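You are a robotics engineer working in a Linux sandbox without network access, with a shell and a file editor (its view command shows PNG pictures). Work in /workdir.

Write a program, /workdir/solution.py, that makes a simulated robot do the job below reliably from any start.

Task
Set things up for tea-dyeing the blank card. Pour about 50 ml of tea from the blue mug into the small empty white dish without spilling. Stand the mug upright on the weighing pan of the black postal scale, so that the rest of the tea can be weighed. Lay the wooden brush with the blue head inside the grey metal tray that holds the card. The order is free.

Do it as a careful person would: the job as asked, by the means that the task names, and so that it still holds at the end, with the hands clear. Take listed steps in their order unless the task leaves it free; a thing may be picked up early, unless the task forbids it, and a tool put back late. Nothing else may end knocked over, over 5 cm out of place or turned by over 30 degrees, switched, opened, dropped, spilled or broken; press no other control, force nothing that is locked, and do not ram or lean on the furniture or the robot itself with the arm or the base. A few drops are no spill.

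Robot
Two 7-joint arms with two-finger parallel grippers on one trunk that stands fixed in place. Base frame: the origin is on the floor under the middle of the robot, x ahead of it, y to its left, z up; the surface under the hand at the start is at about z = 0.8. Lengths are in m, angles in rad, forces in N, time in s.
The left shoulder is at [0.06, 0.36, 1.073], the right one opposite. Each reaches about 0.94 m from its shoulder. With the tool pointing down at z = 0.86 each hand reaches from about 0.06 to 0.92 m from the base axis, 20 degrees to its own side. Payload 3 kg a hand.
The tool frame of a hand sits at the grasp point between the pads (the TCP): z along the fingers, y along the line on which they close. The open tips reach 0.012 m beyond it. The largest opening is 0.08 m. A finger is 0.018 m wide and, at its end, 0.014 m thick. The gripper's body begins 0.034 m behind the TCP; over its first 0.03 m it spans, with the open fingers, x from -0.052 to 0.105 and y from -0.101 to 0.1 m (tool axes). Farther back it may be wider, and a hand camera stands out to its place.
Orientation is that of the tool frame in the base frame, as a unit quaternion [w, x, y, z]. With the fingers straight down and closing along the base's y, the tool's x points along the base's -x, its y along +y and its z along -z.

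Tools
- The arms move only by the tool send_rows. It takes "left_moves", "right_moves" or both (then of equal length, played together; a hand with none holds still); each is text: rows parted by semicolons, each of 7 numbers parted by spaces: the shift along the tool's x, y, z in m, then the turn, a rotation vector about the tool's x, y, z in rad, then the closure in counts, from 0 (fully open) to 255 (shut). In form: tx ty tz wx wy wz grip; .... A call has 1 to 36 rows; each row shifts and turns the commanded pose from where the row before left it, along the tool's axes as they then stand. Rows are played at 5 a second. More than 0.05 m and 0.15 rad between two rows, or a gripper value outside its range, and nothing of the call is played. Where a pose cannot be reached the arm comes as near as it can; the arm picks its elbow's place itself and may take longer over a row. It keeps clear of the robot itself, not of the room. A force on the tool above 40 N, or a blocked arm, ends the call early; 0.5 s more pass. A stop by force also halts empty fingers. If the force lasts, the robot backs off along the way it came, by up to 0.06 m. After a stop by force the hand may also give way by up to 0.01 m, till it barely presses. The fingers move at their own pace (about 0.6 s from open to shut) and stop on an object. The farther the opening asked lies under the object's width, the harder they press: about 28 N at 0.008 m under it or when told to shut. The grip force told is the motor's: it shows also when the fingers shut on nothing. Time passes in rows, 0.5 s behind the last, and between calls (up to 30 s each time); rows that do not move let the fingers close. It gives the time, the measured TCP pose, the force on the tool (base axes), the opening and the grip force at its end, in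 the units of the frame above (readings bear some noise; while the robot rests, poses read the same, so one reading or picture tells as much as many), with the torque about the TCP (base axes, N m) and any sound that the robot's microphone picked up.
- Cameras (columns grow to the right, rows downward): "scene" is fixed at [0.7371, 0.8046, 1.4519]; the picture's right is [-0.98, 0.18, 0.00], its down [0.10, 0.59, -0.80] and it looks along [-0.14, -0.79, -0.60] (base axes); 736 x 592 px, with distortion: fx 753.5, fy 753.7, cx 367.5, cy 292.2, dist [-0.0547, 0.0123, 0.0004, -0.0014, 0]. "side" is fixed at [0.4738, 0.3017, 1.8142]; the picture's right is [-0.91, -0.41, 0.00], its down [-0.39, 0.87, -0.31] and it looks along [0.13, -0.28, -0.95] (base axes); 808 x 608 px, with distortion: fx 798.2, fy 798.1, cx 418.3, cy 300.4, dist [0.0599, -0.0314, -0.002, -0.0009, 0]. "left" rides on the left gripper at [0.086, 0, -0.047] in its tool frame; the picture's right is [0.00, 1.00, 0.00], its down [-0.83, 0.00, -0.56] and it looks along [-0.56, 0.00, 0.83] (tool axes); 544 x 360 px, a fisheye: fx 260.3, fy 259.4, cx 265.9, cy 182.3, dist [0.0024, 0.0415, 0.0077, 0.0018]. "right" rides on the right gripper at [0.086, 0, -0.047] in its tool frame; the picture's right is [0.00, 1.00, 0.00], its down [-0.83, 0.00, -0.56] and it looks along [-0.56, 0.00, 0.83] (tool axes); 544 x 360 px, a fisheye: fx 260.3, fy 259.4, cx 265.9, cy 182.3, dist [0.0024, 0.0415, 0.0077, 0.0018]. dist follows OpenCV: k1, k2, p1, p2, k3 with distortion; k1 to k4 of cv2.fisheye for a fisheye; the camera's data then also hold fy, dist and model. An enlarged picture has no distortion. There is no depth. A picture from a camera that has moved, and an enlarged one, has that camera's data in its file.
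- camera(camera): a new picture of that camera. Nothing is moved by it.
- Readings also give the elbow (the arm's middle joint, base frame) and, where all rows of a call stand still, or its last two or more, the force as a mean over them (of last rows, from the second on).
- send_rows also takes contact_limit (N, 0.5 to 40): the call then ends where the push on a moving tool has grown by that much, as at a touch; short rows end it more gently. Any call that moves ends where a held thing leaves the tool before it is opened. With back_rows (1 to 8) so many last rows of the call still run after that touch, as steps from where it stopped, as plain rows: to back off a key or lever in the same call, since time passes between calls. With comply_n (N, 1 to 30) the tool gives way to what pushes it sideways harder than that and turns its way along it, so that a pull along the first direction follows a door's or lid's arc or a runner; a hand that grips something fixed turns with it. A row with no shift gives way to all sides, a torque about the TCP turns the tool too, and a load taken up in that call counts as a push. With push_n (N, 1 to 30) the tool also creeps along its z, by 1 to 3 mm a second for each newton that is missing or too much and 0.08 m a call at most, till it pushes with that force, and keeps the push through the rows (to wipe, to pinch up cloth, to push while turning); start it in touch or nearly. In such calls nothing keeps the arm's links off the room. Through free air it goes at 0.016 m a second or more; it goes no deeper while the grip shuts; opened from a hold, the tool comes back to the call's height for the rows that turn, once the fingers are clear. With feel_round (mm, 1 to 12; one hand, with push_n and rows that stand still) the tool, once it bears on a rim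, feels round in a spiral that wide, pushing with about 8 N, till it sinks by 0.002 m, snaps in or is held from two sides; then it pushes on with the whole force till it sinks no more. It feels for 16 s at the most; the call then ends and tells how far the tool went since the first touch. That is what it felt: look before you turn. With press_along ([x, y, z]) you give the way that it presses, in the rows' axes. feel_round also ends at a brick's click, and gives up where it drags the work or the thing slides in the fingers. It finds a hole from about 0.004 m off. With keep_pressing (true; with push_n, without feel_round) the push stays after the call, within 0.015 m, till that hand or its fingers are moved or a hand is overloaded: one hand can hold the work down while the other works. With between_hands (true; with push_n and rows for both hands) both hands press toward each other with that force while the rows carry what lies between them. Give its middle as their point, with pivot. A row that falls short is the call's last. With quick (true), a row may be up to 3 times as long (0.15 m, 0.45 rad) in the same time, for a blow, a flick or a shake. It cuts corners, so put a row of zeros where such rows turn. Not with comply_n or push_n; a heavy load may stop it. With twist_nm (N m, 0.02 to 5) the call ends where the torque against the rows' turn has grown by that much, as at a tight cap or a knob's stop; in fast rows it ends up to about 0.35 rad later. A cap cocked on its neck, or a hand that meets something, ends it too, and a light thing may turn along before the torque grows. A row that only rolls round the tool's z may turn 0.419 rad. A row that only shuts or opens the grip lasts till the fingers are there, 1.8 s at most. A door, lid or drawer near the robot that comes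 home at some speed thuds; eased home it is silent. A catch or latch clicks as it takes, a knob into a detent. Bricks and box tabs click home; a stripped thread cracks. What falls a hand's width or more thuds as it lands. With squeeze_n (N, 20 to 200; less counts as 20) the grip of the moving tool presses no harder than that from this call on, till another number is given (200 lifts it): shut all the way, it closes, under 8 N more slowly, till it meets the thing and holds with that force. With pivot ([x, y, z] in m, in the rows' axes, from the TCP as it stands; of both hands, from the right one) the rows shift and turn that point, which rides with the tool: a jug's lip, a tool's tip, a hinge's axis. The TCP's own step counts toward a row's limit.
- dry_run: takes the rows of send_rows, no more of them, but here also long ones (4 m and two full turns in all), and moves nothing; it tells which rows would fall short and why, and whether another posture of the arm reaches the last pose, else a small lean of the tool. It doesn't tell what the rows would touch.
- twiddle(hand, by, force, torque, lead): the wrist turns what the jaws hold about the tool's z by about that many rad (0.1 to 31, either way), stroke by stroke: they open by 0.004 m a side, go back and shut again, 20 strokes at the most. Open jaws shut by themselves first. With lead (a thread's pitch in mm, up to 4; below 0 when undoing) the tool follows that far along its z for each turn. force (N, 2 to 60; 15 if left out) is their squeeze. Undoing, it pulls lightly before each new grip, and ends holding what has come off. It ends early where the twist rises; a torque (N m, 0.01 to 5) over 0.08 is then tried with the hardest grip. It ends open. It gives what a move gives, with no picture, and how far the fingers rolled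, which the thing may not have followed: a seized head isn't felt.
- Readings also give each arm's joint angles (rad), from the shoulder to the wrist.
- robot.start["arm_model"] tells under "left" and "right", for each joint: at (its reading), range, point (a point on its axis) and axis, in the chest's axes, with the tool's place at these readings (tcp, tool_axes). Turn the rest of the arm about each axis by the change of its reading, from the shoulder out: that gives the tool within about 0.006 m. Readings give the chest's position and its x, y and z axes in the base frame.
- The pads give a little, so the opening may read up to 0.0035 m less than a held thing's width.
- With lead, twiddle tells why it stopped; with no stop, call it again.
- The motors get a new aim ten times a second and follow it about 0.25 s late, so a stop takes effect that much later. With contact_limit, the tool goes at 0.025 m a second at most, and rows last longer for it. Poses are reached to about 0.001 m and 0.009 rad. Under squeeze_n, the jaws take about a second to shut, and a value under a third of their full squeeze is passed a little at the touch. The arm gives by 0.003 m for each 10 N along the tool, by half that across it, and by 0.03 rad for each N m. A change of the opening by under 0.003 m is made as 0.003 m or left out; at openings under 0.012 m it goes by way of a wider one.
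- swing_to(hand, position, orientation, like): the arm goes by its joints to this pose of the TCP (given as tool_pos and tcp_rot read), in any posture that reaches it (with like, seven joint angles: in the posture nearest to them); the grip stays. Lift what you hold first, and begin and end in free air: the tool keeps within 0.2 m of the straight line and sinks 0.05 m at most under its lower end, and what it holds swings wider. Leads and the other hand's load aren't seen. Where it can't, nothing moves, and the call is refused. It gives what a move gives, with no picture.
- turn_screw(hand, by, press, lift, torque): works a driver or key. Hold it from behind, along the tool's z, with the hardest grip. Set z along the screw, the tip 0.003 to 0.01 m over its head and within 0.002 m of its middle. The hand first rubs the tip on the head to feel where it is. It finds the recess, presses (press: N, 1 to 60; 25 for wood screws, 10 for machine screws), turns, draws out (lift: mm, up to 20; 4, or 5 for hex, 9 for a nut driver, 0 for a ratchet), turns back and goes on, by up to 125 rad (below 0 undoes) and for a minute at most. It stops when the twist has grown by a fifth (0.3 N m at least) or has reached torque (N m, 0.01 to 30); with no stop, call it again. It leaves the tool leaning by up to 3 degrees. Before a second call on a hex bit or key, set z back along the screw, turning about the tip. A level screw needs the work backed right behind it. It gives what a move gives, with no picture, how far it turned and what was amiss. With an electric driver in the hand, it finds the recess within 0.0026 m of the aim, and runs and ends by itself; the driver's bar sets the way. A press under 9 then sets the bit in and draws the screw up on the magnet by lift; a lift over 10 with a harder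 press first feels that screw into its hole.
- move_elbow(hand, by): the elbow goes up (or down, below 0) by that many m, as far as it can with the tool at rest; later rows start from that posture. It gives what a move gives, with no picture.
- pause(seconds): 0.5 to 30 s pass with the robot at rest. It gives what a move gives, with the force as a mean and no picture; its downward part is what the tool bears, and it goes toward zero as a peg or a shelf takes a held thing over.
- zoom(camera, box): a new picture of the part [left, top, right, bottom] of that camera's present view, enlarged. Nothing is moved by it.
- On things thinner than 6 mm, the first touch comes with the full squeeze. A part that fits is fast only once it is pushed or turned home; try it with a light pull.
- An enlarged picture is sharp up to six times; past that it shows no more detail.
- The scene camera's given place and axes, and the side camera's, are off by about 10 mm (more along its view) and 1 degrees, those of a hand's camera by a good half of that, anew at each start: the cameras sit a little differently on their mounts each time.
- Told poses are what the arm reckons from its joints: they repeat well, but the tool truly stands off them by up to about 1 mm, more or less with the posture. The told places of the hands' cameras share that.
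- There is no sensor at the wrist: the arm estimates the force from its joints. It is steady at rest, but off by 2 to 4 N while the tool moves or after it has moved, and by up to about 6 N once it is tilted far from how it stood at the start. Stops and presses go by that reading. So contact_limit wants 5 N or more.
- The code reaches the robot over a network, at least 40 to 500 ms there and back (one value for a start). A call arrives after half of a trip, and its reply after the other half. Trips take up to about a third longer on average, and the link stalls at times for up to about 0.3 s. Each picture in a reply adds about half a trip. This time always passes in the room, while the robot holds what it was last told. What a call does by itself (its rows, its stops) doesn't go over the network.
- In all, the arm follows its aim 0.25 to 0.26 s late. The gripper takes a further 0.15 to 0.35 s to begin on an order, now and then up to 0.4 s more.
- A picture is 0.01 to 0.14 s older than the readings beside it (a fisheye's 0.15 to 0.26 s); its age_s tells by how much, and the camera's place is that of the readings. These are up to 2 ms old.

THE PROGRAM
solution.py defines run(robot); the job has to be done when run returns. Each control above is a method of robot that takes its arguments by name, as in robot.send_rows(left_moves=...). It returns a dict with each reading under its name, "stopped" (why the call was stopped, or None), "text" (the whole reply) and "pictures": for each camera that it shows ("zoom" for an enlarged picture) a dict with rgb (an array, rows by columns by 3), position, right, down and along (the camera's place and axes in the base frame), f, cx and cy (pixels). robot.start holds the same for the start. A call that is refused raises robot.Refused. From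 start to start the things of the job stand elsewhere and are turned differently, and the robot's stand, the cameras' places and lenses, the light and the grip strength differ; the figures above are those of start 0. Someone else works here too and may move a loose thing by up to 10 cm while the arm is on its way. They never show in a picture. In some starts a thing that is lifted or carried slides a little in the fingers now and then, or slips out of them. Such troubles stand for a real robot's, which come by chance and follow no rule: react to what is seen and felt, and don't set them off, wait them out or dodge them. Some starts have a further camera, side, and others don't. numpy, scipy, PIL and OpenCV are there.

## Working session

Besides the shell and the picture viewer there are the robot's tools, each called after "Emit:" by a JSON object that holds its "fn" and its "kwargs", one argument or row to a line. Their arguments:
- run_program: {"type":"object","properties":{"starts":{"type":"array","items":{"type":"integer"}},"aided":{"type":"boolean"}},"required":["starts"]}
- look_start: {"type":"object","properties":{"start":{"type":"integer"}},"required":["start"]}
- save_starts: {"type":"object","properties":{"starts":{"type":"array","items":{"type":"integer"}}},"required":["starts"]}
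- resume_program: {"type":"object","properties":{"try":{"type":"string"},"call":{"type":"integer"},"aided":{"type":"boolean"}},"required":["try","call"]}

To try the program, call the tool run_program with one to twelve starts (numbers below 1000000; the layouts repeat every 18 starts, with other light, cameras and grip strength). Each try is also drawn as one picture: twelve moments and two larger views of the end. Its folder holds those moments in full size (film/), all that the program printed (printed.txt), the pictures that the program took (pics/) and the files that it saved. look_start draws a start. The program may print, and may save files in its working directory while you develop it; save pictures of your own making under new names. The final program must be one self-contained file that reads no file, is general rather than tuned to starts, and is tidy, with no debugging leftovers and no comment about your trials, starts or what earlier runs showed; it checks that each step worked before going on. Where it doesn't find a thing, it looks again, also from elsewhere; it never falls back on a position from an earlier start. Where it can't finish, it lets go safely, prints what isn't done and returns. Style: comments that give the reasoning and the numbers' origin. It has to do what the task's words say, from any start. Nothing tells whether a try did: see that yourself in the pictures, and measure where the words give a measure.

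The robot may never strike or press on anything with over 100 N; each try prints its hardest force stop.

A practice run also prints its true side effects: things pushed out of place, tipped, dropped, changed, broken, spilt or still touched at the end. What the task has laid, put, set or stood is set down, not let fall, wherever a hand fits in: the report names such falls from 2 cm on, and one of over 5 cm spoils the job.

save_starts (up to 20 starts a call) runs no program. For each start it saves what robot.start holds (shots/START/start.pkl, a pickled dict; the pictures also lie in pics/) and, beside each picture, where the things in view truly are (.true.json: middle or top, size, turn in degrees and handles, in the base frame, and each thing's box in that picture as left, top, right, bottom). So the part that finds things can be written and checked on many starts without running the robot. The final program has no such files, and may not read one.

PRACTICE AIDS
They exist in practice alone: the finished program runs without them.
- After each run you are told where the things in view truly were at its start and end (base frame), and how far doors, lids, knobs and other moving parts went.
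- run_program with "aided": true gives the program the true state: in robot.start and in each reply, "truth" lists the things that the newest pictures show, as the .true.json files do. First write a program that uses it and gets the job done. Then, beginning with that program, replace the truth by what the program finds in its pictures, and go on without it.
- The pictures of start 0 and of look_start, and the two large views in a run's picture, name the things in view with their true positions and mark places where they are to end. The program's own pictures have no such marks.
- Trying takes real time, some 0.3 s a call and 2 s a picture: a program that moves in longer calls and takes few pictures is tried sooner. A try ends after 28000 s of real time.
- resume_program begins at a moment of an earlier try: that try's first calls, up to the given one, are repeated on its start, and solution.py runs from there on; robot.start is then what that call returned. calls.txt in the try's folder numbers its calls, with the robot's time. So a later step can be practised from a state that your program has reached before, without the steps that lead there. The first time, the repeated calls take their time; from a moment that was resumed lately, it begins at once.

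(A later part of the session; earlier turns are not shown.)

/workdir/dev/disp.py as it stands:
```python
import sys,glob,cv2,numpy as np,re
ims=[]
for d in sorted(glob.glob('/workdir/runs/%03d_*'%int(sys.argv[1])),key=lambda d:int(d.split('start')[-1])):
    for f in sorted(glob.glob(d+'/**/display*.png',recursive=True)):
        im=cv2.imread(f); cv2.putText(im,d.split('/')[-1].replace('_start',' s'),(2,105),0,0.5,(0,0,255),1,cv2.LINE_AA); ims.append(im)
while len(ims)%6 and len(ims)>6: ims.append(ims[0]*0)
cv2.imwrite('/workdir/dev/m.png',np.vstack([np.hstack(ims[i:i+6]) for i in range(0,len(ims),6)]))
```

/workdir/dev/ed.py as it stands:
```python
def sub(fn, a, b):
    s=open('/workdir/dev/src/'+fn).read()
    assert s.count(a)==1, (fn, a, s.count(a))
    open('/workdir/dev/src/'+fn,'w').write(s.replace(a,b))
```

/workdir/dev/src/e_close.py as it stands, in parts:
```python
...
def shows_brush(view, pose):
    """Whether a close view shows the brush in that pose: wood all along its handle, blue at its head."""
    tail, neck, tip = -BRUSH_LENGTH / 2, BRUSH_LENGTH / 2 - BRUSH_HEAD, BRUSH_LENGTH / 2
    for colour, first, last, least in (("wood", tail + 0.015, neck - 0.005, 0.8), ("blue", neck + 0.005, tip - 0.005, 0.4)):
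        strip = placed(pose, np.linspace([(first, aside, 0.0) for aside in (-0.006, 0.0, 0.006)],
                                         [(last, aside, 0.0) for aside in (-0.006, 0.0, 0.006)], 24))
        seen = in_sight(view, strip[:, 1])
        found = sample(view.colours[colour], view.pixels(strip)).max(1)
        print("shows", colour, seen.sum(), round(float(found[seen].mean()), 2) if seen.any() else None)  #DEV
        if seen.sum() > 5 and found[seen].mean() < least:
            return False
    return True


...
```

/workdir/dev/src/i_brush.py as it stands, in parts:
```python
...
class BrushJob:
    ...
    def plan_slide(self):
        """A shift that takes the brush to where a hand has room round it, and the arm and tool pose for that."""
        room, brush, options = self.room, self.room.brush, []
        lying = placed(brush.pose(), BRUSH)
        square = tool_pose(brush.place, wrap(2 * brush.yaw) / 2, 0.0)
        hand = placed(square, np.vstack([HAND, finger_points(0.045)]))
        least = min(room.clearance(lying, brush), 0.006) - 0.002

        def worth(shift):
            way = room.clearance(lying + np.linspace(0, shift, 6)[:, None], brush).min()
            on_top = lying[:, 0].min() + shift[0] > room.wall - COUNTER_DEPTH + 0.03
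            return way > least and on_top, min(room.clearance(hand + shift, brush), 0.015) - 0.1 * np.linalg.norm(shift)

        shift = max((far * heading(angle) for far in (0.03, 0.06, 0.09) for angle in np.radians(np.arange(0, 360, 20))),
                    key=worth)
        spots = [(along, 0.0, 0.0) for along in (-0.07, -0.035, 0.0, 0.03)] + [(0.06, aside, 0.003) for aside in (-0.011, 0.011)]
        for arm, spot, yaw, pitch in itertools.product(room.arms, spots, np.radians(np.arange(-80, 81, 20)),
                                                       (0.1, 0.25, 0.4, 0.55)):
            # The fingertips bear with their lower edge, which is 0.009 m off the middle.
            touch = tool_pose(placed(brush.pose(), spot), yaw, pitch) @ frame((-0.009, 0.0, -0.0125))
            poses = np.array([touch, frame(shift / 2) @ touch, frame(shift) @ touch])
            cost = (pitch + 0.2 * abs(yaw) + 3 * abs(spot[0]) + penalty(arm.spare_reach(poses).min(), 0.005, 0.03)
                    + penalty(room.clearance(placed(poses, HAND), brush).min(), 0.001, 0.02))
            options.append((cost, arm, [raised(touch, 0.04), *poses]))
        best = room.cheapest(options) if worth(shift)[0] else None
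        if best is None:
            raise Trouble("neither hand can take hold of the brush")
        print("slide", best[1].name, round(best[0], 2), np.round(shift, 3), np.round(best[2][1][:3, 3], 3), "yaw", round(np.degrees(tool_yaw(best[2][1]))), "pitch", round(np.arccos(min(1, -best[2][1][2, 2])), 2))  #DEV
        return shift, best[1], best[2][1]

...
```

View /workdir/dev/m.png

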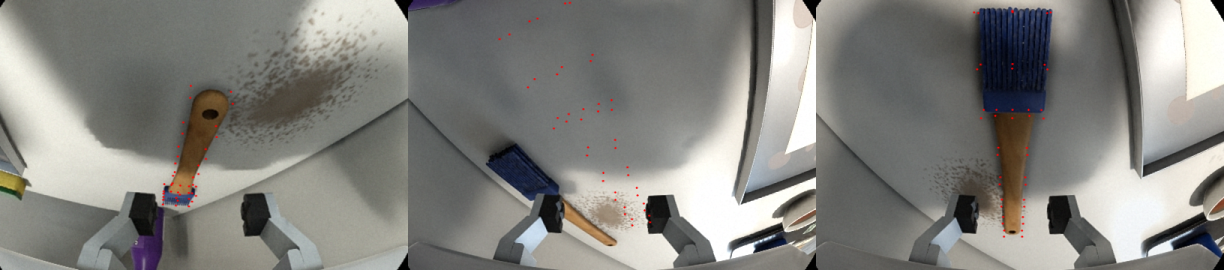

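```bash
cd /workdir/dev && python3 - <<'EOF'
from ed import sub
sub('i_brush.py', '''        spots = [(along, 0.0, 0.0) for along in (-0.07, -0.035, 0.0, 0.03)] + [(0.06, aside, 0.003) for aside in (-0.011, 0.011)]
        for arm, spot, yaw, pitch in itertools.product(room.arms, spots, np.radians(np.arange(-80, 81, 20)),
                                                       (0.1, 0.25, 0.4, 0.55)):
''', '''        # The fingers slip more easily on the head, but its side stands further off a wall.
        spots = {(along, 0.0, 0.0): 3 * abs(along) for along in (-0.07, -0.035, 0.0, 0.025)}
        spots.update({(0.052, aside, 0.003): 1.5 for aside in (-0.01, 0.01)})
        for arm, spot, yaw, pitch in itertools.product(room.arms, spots, np.radians(np.arange(-80, 81, 20)),
                                                       (0.1, 0.25, 0.4, 0.55)):
''')
sub('i_brush.py', "3 * abs(spot[0]) +", "spots[spot] +")
sub('e_close.py', "seen.sum() > 5 and", "seen.sum() > 8 and")
EOF
./build.sh "DEVOPT.update(record=True,display=True,skip='BrushJob'); POUR_ONSET=np.array([-32.,-22,-4,15,28,31])"
```

```text
1740 /workdir/solution.py
```

Emit:
{"fn": "run_program", "kwargs": {
  "starts": [3610,3611,3613,3614,3617,3607]
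}}

```text
start 3610: the program ran to its end; ended at 87 s after 63 calls; force stops 0; side effects: none; picture: runs/029_start3610/film.png
truly, at the start (base frame, m): mug middle [0.707, 0.192, 0.847], turned 79.0 degrees; dye dish middle [0.48, 0.121, 0.815], turned -90.0 degrees; postal scale pan top [0.528, 0.261, 0.818], turned -90.0 degrees; paste brush middle [0.715, -0.083, 0.806], turned 108.0 degrees; dyeing tray top [0.529, -0.166, 0.802], turned -94.0 degrees; spray bottle trigger middle [0.73, -0.278, 0.98], turned to -0.0 degrees (shut 0.0, open 20.0); postal scale middle [0.51, 0.261, 0.809], turned -90.0 degrees; wax pellet middle [0.529, 0.401, 0.805], turned -39.0 degrees; wax pellet middle [0.551, 0.404, 0.805], turned 29.0 degrees; wax pellet middle [0.531, 0.423, 0.805], turned -56.0 degrees; postal scale tare button middle [0.424, 0.206, 0.819], slid to -0.0 (shut 0.0, open 0.002); bee seal die middle [0.45, 0.51, 0.844], turned -90.0 degrees; wax pellet middle [0.569, 0.406, 0.805], turned 97.0 degrees; wax pellet middle [0.549, 0.424, 0.805], turned 12.0 degrees; wax pellet middle [0.533, 0.442, 0.805], turned -73.0 degrees; wax pellet tray middle [0.55, 0.43, 0.806], turned -90.0 degrees
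truly, at the end (base frame, m): mug middle [0.513, 0.271, 0.865], turned 142.0 degrees; dye dish middle [0.48, 0.121, 0.815], turned -90.0 degrees; postal scale pan top [0.528, 0.261, 0.818], turned -90.0 degrees; paste brush middle [0.715, -0.083, 0.806], turned 108.0 degrees; dyeing tray top [0.529, -0.166, 0.802], turned -94.0 degrees; bee seal die middle [0.45, 0.51, 0.844], turned -90.0 degrees; sponge middle [0.49, -0.35, 0.816]; wax pellet middle [0.533, 0.442, 0.805], turned -73.0 degrees; wax pellet middle [0.531, 0.423, 0.805], turned -56.0 degrees; wax pellet middle [0.534, 0.457, 0.805], turned -90.0 degrees; wax pellet middle [0.529, 0.401, 0.805], turned -39.0 degrees; wax pellet middle [0.547, 0.454, 0.805], turned -22.0 degrees; wax pellet middle [0.547, 0.439, 0.805], turned -5.0 degrees; wax pellet middle [0.549, 0.424, 0.805], turned 12.0 degrees; wax pellet tray middle [0.55, 0.43, 0.806], turned -90.0 degrees; wax pellet middle [0.551, 0.404, 0.805], turned 29.0 degrees
truly, parts that move: spray bottle trigger turns from 0 (shut) to 20 (open) degrees: -0 at the start, -0 to -0 on the way, -0 at the end; postal scale tare button slides from 0 (shut) to 2 (open) mm: -0 at the start, -0 to -0 on the way, -0 at the end; right supply cupboard door turns from 0 (shut) to 108 (open) degrees: 0 at the start, 0 to 0 on the way, 0 at the end

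start 3611: the program ran to its end; ended at 99 s after 60 calls; force stops 0; side effects: none; picture: runs/029_start3611/film.png
truly, at the start (base frame, m): mug middle [0.805, 0.082, 0.847], turned 136.0 degrees; dye dish middle [0.58, 0.046, 0.815], turned -90.0 degrees; postal scale pan top [0.628, 0.186, 0.818], turned -90.0 degrees; paste brush middle [0.865, -0.154, 0.806], turned 117.0 degrees; dyeing tray top [0.646, -0.133, 0.802], turned -168.0 degrees; postal scale middle [0.61, 0.186, 0.809], turned -90.0 degrees; postal scale tare button middle [0.524, 0.131, 0.819], slid to -0.0 (shut 0.0, open 0.002); wax pellet middle [0.629, 0.401, 0.805], turned -39.0 degrees; wax pellet middle [0.651, 0.404, 0.805], turned 29.0 degrees; wax pellet middle [0.669, 0.406, 0.805], turned 97.0 degrees; wax pellet middle [0.631, 0.423, 0.805], turned -56.0 degrees; wax pellet middle [0.649, 0.424, 0.805], turned 12.0 degrees; wax pellet middle [0.671, 0.422, 0.805], turned 80.0 degrees; wax pellet tray middle [0.65, 0.43, 0.806], turned -90.0 degrees; wax pellet middle [0.633, 0.442, 0.805], turned -73.0 degrees; wax pellet middle [0.647, 0.439, 0.805], turned -5.0 degrees
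truly, at the end (base frame, m): mug middle [0.612, 0.196, 0.865], turned 140.0 degrees; dye dish middle [0.58, 0.046, 0.815], turned -90.0 degrees; postal scale pan top [0.628, 0.186, 0.818], turned -90.0 degrees; paste brush middle [0.865, -0.154, 0.806], turned 117.0 degrees; dyeing tray top [0.646, -0.133, 0.802], turned -168.0 degrees; bee seal die middle [0.55, 0.51, 0.844], turned -90.0 degrees; sponge middle [0.59, -0.35, 0.816]; stone tile middle [0.56, 0.62, 0.804], turned -90.0 degrees; wax pellet middle [0.629, 0.401, 0.805], turned -39.0 degrees; wax pellet tray middle [0.65, 0.43, 0.806], turned -90.0 degrees; wax warmer switch middle [0.689, 0.56, 0.822], turned to 8.0 degrees (shut 8.0, open -8.0); dyeing tray middle [0.646, -0.133, 0.807], turned -168.0 degrees; blank dyeing card middle [0.646, -0.133, 0.802], turned -165.0 degrees
truly, parts that move: postal scale tare button slides from 0 (shut) to 2 (open) mm: -0 at the start, -0 to -0 on the way, -0 at the end; spray bottle trigger turns from 0 (shut) to 20 (open) degrees: -0 at the start, -0 to -0 on the way, -0 at the end; right supply cupboard door turns from 0 (shut) to 108 (open) degrees: 0 at the start, 0 to 0 on the way, 0 at the end; wax warmer switch turns from 8 (shut) to -8 (open) degrees: 8 at the start, 8 to 8 on the way, 8 at the end

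start 3613: the program ran to its end; ended at 93 s after 63 calls; force stops 0; side effects: none; picture: runs/029_start3613/film.png
truly, at the start (base frame, m): mug middle [0.788, 0.239, 0.847], turned 73.0 degrees; dye dish middle [0.53, 0.197, 0.815], turned -90.0 degrees; postal scale pan top [0.578, 0.337, 0.818], turned -90.0 degrees; paste brush middle [0.649, -0.293, 0.806], turned -97.0 degrees; dyeing tray top [0.56, 0.017, 0.802], turned -90.0 degrees; spray bottle trigger middle [0.78, -0.202, 0.98], turned to -0.0 degrees (shut 0.0, open 20.0); spray bottle middle [0.78, -0.233, 0.912], turned -90.0 degrees; postal scale middle [0.56, 0.337, 0.809], turned -90.0 degrees; postal scale tare button middle [0.474, 0.282, 0.819], slid to -0.0 (shut 0.0, open 0.002); wax pellet middle [0.579, 0.451, 0.805], turned -39.0 degrees; wax pellet middle [0.601, 0.454, 0.805], turned 29.0 degrees; wax pellet middle [0.619, 0.456, 0.805], turned 97.0 degrees; dyeing tray middle [0.56, 0.017, 0.807], turned -90.0 degrees; blank dyeing card middle [0.56, 0.017, 0.802], turned -87.0 degrees; wax pellet middle [0.582, 0.473, 0.805], turned -56.0 degrees; wax pellet middle [0.599, 0.474, 0.805], turned 12.0 degrees
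truly, at the end (base frame, m): mug middle [0.558, 0.346, 0.865], turned 147.0 degrees; dye dish middle [0.53, 0.197, 0.815], turned -90.0 degrees; postal scale pan top [0.578, 0.337, 0.818], turned -90.0 degrees; paste brush middle [0.649, -0.293, 0.806], turned -97.0 degrees; dyeing tray top [0.56, 0.017, 0.802], turned -90.0 degrees; bee seal die middle [0.5, 0.56, 0.844], turned -90.0 degrees; sponge middle [0.54, -0.3, 0.816]; postal scale tare button middle [0.474, 0.282, 0.819], slid to -0.0 (shut 0.0, open 0.002); wax pellet middle [0.579, 0.451, 0.805], turned -39.0 degrees; wax pellet middle [0.582, 0.473, 0.805], turned -56.0 degrees; postal scale middle [0.56, 0.337, 0.809], turned -90.0 degrees; wax pellet middle [0.599, 0.474, 0.805], turned 12.0 degrees; wax pellet middle [0.601, 0.454, 0.805], turned 29.0 degrees; wax pellet tray middle [0.6, 0.48, 0.806], turned -90.0 degrees; wax pellet middle [0.619, 0.456, 0.805], turned 97.0 degrees; wax pellet middle [0.621, 0.472, 0.805], turned 80.0 degrees
truly, parts that move: spray bottle trigger turns from 0 (shut) to 20 (open) degrees: -0 at the start, -0 to -0 on the way, -0 at the end; postal scale tare button slides from 0 (shut) to 2 (open) mm: -0 at the start, -0 to -0 on the way, -0 at the end; right supply cupboard door turns from 0 (shut) to 108 (open) degrees: 0 at the start, 0 to 0 on the way, 0 at the end

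start 3614: the program ran to its end; ended at 104 s after 62 calls; force stops 0; side effects: none; picture: runs/029_start3614/film.png
truly, at the start (base frame, m): mug middle [0.803, 0.103, 0.847], turned 110.0 degrees; dye dish middle [0.53, 0.031, 0.815], turned -90.0 degrees; postal scale pan top [0.578, 0.171, 0.818], turned -90.0 degrees; paste brush middle [0.745, -0.084, 0.806], turned 111.0 degrees; dyeing tray top [0.56, -0.149, 0.802], turned -90.0 degrees; sponge middle [0.54, -0.35, 0.816]; dyeing tray middle [0.56, -0.149, 0.807], turned -90.0 degrees; blank dyeing card middle [0.56, -0.149, 0.802], turned -87.0 degrees; spray bottle trigger middle [0.78, -0.368, 0.98], turned to -0.0 degrees (shut 0.0, open 20.0); postal scale middle [0.56, 0.171, 0.809], turned -90.0 degrees; postal scale tare button middle [0.474, 0.116, 0.819], slid to -0.0 (shut 0.0, open 0.002); spray bottle middle [0.78, -0.399, 0.912], turned -90.0 degrees; wax pellet middle [0.601, 0.404, 0.805], turned 29.0 degrees; wax pellet middle [0.619, 0.406, 0.805], turned 97.0 degrees; wax pellet middle [0.581, 0.423, 0.805], turned -56.0 degrees; wax pellet middle [0.599, 0.424, 0.805], turned 12.0 degrees
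truly, at the end (base frame, m): mug middle [0.563, 0.184, 0.865], turned 126.0 degrees; dye dish middle [0.53, 0.031, 0.815], turned -90.0 degrees; postal scale pan top [0.578, 0.171, 0.818], turned -90.0 degrees; paste brush middle [0.745, -0.084, 0.806], turned 111.0 degrees; dyeing tray top [0.56, -0.149, 0.802], turned -90.0 degrees; bee seal die middle [0.5, 0.51, 0.844], turned -90.0 degrees; sponge middle [0.54, -0.35, 0.816]; stone tile middle [0.51, 0.62, 0.804], turned -90.0 degrees; wax pellet tray middle [0.6, 0.43, 0.806], turned -90.0 degrees; dyeing tray middle [0.56, -0.149, 0.807], turned -90.0 degrees; blank dyeing card middle [0.56, -0.149, 0.802], turned -87.0 degrees; wax warmer switch middle [0.639, 0.56, 0.822], turned to 8.0 degrees (shut 8.0, open -8.0); spray bottle trigger middle [0.78, -0.368, 0.98], turned to -0.0 degrees (shut 0.0, open 20.0); melting spoon middle [0.7, 0.618, 0.852], turned -90.0 degrees
truly, parts that move: spray bottle trigger turns from 0 (shut) to 20 (open) degrees: -0 at the start, -0 to -0 on the way, -0 at the end; postal scale tare button slides from 0 (shut) to 2 (open) mm: -0 at the start, -0 to -0 on the way, -0 at the end; right supply cupboard door turns from 0 (shut) to 108 (open) degrees: 0 at the start, 0 to 0 on the way, 0 at the end; wax warmer switch turns from 8 (shut) to -8 (open) degrees: 8 at the start, 8 to 8 on the way, 8 at the end

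start 3617: the program ran to its end; ended at 102 s after 60 calls; force stops 0; side effects: none; picture: runs/029_start3617/film.png
truly, at the start (base frame, m): mug middle [0.805, -0.059, 0.847], turned 88.0 degrees; dye dish middle [0.53, 0.03, 0.815], turned -90.0 degrees; postal scale pan top [0.578, 0.17, 0.818], turned -90.0 degrees; paste brush middle [0.767, -0.207, 0.806], turned -27.0 degrees; dyeing tray top [0.56, -0.15, 0.802], turned -90.0 degrees; spray bottle trigger middle [0.78, -0.37, 0.98], turned to -0.0 degrees (shut 0.0, open 20.0); sponge middle [0.54, -0.35, 0.816]; postal scale middle [0.56, 0.17, 0.809], turned -90.0 degrees; dyeing tray middle [0.56, -0.15, 0.807], turned -90.0 degrees; blank dyeing card middle [0.56, -0.15, 0.802], turned -87.0 degrees; postal scale tare button middle [0.474, 0.115, 0.819], slid to -0.0 (shut 0.0, open 0.002); spray bottle middle [0.78, -0.4, 0.912], turned -90.0 degrees; paste tin middle [0.79, 0.25, 0.811], turned -90.0 degrees; button tin middle [0.79, 0.34, 1.5], turned -90.0 degrees; wax pellet middle [0.579, 0.401, 0.805], turned -39.0 degrees; wax pellet middle [0.601, 0.404, 0.805], turned 29.0 degrees
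truly, at the end (base frame, m): mug middle [0.58, 0.186, 0.865], turned 86.0 degrees; dye dish middle [0.53, 0.03, 0.815], turned -90.0 degrees; postal scale pan top [0.578, 0.17, 0.818], turned -90.0 degrees; paste brush middle [0.767, -0.207, 0.806], turned -27.0 degrees; dyeing tray top [0.56, -0.15, 0.802], turned -90.0 degrees; bee seal die middle [0.5, 0.51, 0.844], turned -90.0 degrees; sponge middle [0.54, -0.35, 0.816]; wax pellet middle [0.581, 0.423, 0.805], turned -56.0 degrees; wax pellet middle [0.583, 0.442, 0.805], turned -73.0 degrees; wax pellet middle [0.584, 0.457, 0.805], turned -90.0 degrees; wax pellet middle [0.579, 0.401, 0.805], turned -39.0 degrees; stone tile middle [0.51, 0.62, 0.804], turned -90.0 degrees; wax pellet middle [0.597, 0.454, 0.805], turned -22.0 degrees; wax pellet middle [0.597, 0.439, 0.805], turned -5.0 degrees; wax pellet middle [0.599, 0.424, 0.805], turned 12.0 degrees; wax pellet tray middle [0.6, 0.43, 0.806], turned -90.0 degrees
truly, parts that move: spray bottle trigger turns from 0 (shut) to 20 (open) degrees: -0 at the start, -0 to -0 on the way, -0 at the end; postal scale tare button slides from 0 (shut) to 2 (open) mm: -0 at the start, -0 to -0 on the way, -0 at the end; right supply cupboard door turns from 0 (shut) to 108 (open) degrees: 0 at the start, 0 to 0 on the way, 0 at the end

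start 3607: the program ran to its end; ended at 97 s after 62 calls; force stops 0; side effects: none; picture: runs/029_start3607/film.png
truly, at the start (base frame, m): mug middle [0.782, 0.076, 0.847], turned 79.0 degrees; dye dish middle [0.554, 0.13, 0.815], turned -90.0 degrees; postal scale pan top [0.602, 0.27, 0.818], turned -90.0 degrees; paste brush middle [0.788, -0.117, 0.806], turned 120.0 degrees; dyeing tray top [0.584, -0.05, 0.802], turned -90.0 degrees; spray bottle trigger middle [0.804, -0.269, 0.98], turned to -0.0 degrees (shut 0.0, open 20.0); sponge middle [0.54, -0.3, 0.816]; spray bottle middle [0.804, -0.3, 0.912], turned -90.0 degrees; dyeing tray middle [0.584, -0.05, 0.807], turned -90.0 degrees; blank dyeing card middle [0.584, -0.05, 0.802], turned -87.0 degrees; postal scale tare button middle [0.498, 0.215, 0.819], slid to -0.0 (shut 0.0, open 0.002); postal scale middle [0.584, 0.27, 0.809], turned -90.0 degrees; wax pellet middle [0.579, 0.451, 0.805], turned -39.0 degrees; bee seal die middle [0.5, 0.56, 0.844], turned -90.0 degrees; wax pellet middle [0.601, 0.454, 0.805], turned 29.0 degrees; wax pellet middle [0.619, 0.456, 0.805], turned 97.0 degrees
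truly, at the end (base frame, m): mug middle [0.587, 0.28, 0.865], turned 144.0 degrees; dye dish middle [0.554, 0.13, 0.815], turned -90.0 degrees; postal scale pan top [0.602, 0.27, 0.818], turned -90.0 degrees; paste brush middle [0.788, -0.117, 0.806], turned 120.0 degrees; dyeing tray top [0.584, -0.05, 0.802], turned -90.0 degrees; bee seal die middle [0.5, 0.56, 0.844], turned -90.0 degrees; sponge middle [0.54, -0.3, 0.816]; wax pellet middle [0.579, 0.451, 0.805], turned -39.0 degrees; wax pellet tray middle [0.6, 0.48, 0.806], turned -90.0 degrees; postal scale tare button middle [0.498, 0.215, 0.819], slid to -0.0 (shut 0.0, open 0.002); stone tile middle [0.51, 0.67, 0.804], turned -90.0 degrees; postal scale middle [0.584, 0.27, 0.809], turned -90.0 degrees; wax warmer switch middle [0.639, 0.61, 0.822], turned to 8.0 degrees (shut 8.0, open -8.0); spray bottle trigger middle [0.804, -0.269, 0.98], turned to -0.0 degrees (shut 0.0, open 20.0)
truly, parts that move: spray bottle trigger turns from 0 (shut) to 20 (open) degrees: -0 at the start, -0 to -0 on the way, -0 at the end; postal scale tare button slides from 0 (shut) to 2 (open) mm: -0 at the start, -0 to -0 on the way, -0 at the end; right supply cupboard door turns from 0 (shut) to 108 (open) degrees: 0 at the start, 0 to 0 on the way, 0 at the end; wax warmer switch turns from 8 (shut) to -8 (open) degrees: 8 at the start, 8 to 8 on the way, 8 at the end
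```

```bash
cd /workdir/dev && python3 sm.py 29; python3 disp.py 29
```

```text
3607 d.76/1.0 S d.63/1.0 d.75/0.67 am v181.0/0.0 Pl z-12 . z-10 .. d.47/0.15 d.83/1.0 POUR .. t0.88 x am v129.3/51.7 as S-d
3610 d.6/1.0 S d.79/1.0 d.19/1.0 am v183.8/0.0 d.74/1.0 Pl z-14 ... d.4/0.21 d.84/1.0 POUR .. t0.83 x am v135.8/48.0 as S-d
3611 d.7/1.0 S d.71/1.0 d.64/0.83 am v181.0/0.0 Pl z-16 .. d.43/0.16 d.74/1.0 POUR .. t0.9 x am v132.1/49.0 as S-d
3613 d.82/1.0 S d.79/1.0 d.29/0.23 am v180.1/0.0 d.78/1.0 Pl z-15 ... d.43/0.12 d.72/1.0 POUR .. t0.81 x am v126.5/53.6 as S-d
3614 d.64/1.0 S d.7/1.0 d.78/1.0 am v180.1/0.0 Pl z-13 ... d.42/0.18 d.77/1.0 POUR .. t0.7 x am v129.3/50.8 as S-d
3617 d.7/1.0 S d.68/1.0 d.4/0.37 am v180.1/0.0 d.73/1.0 Pr z-16 ... d.64/0.69 POUR . t0.85 x am v131.2/49.0 as S-d
```

View /workdir/dev/m.png

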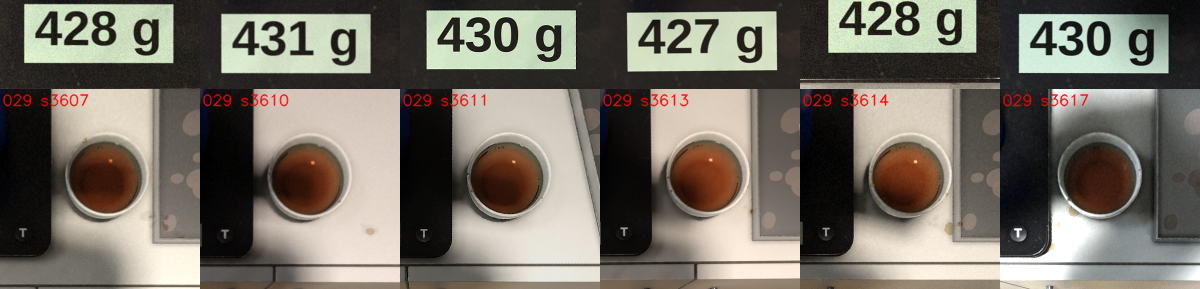

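```bash
cd /workdir/dev && cat build.sh && cat x.sh && wc -l src/* && grep -n "POUR_ONSET" -r src
```

```text
#!/bin/bash
# build.sh [final] [extra python line]
cd /workdir/dev/src
if [ "$1" = final ]; then cat [a-y]_*.py | grep -v '#DEV' > /workdir/solution.py
else cat [a-z]_*.py > /workdir/solution.py; echo "$1" >> /workdir/solution.py; fi
python3 -m pyflakes /workdir/solution.py 2>/dev/null; python3 -c "import ast;ast.parse(open('/workdir/solution.py').read())"; wc -l /workdir/solution.py
#!/bin/bash
cd /workdir/dev; cat src/[a-z]_*.py exp/$1.py > /workdir/solution.py; shift; for l in "$@"; do echo "$l" >> /workdir/solution.py; done
   64 src/a_head.py
  134 src/b_view.py
   65 src/c_cal.py
  332 src/d_find.py
  119 src/e_close.py
  159 src/f_arm.py
  279 src/g_room.py
  308 src/h_mug.py
  218 src/i_brush.py
   24 src/j_run.py
   37 src/z_dev.py
 1739 total
src/h_mug.py:12:POUR_ONSET = np.array([-30.0, -22.0, -8.0, 9.0, 22.0, 28.0])
src/h_mug.py:31:    steady = np.linspace(POUR_ONSET[-1], most, round((most - POUR_ONSET[-1]) / POUR_STEP) + 1)
src/h_mug.py:32:    return tilt_holding(volume - np.r_[POUR_ONSET[:-1], steady, most - POUR_CUTOFF])
```

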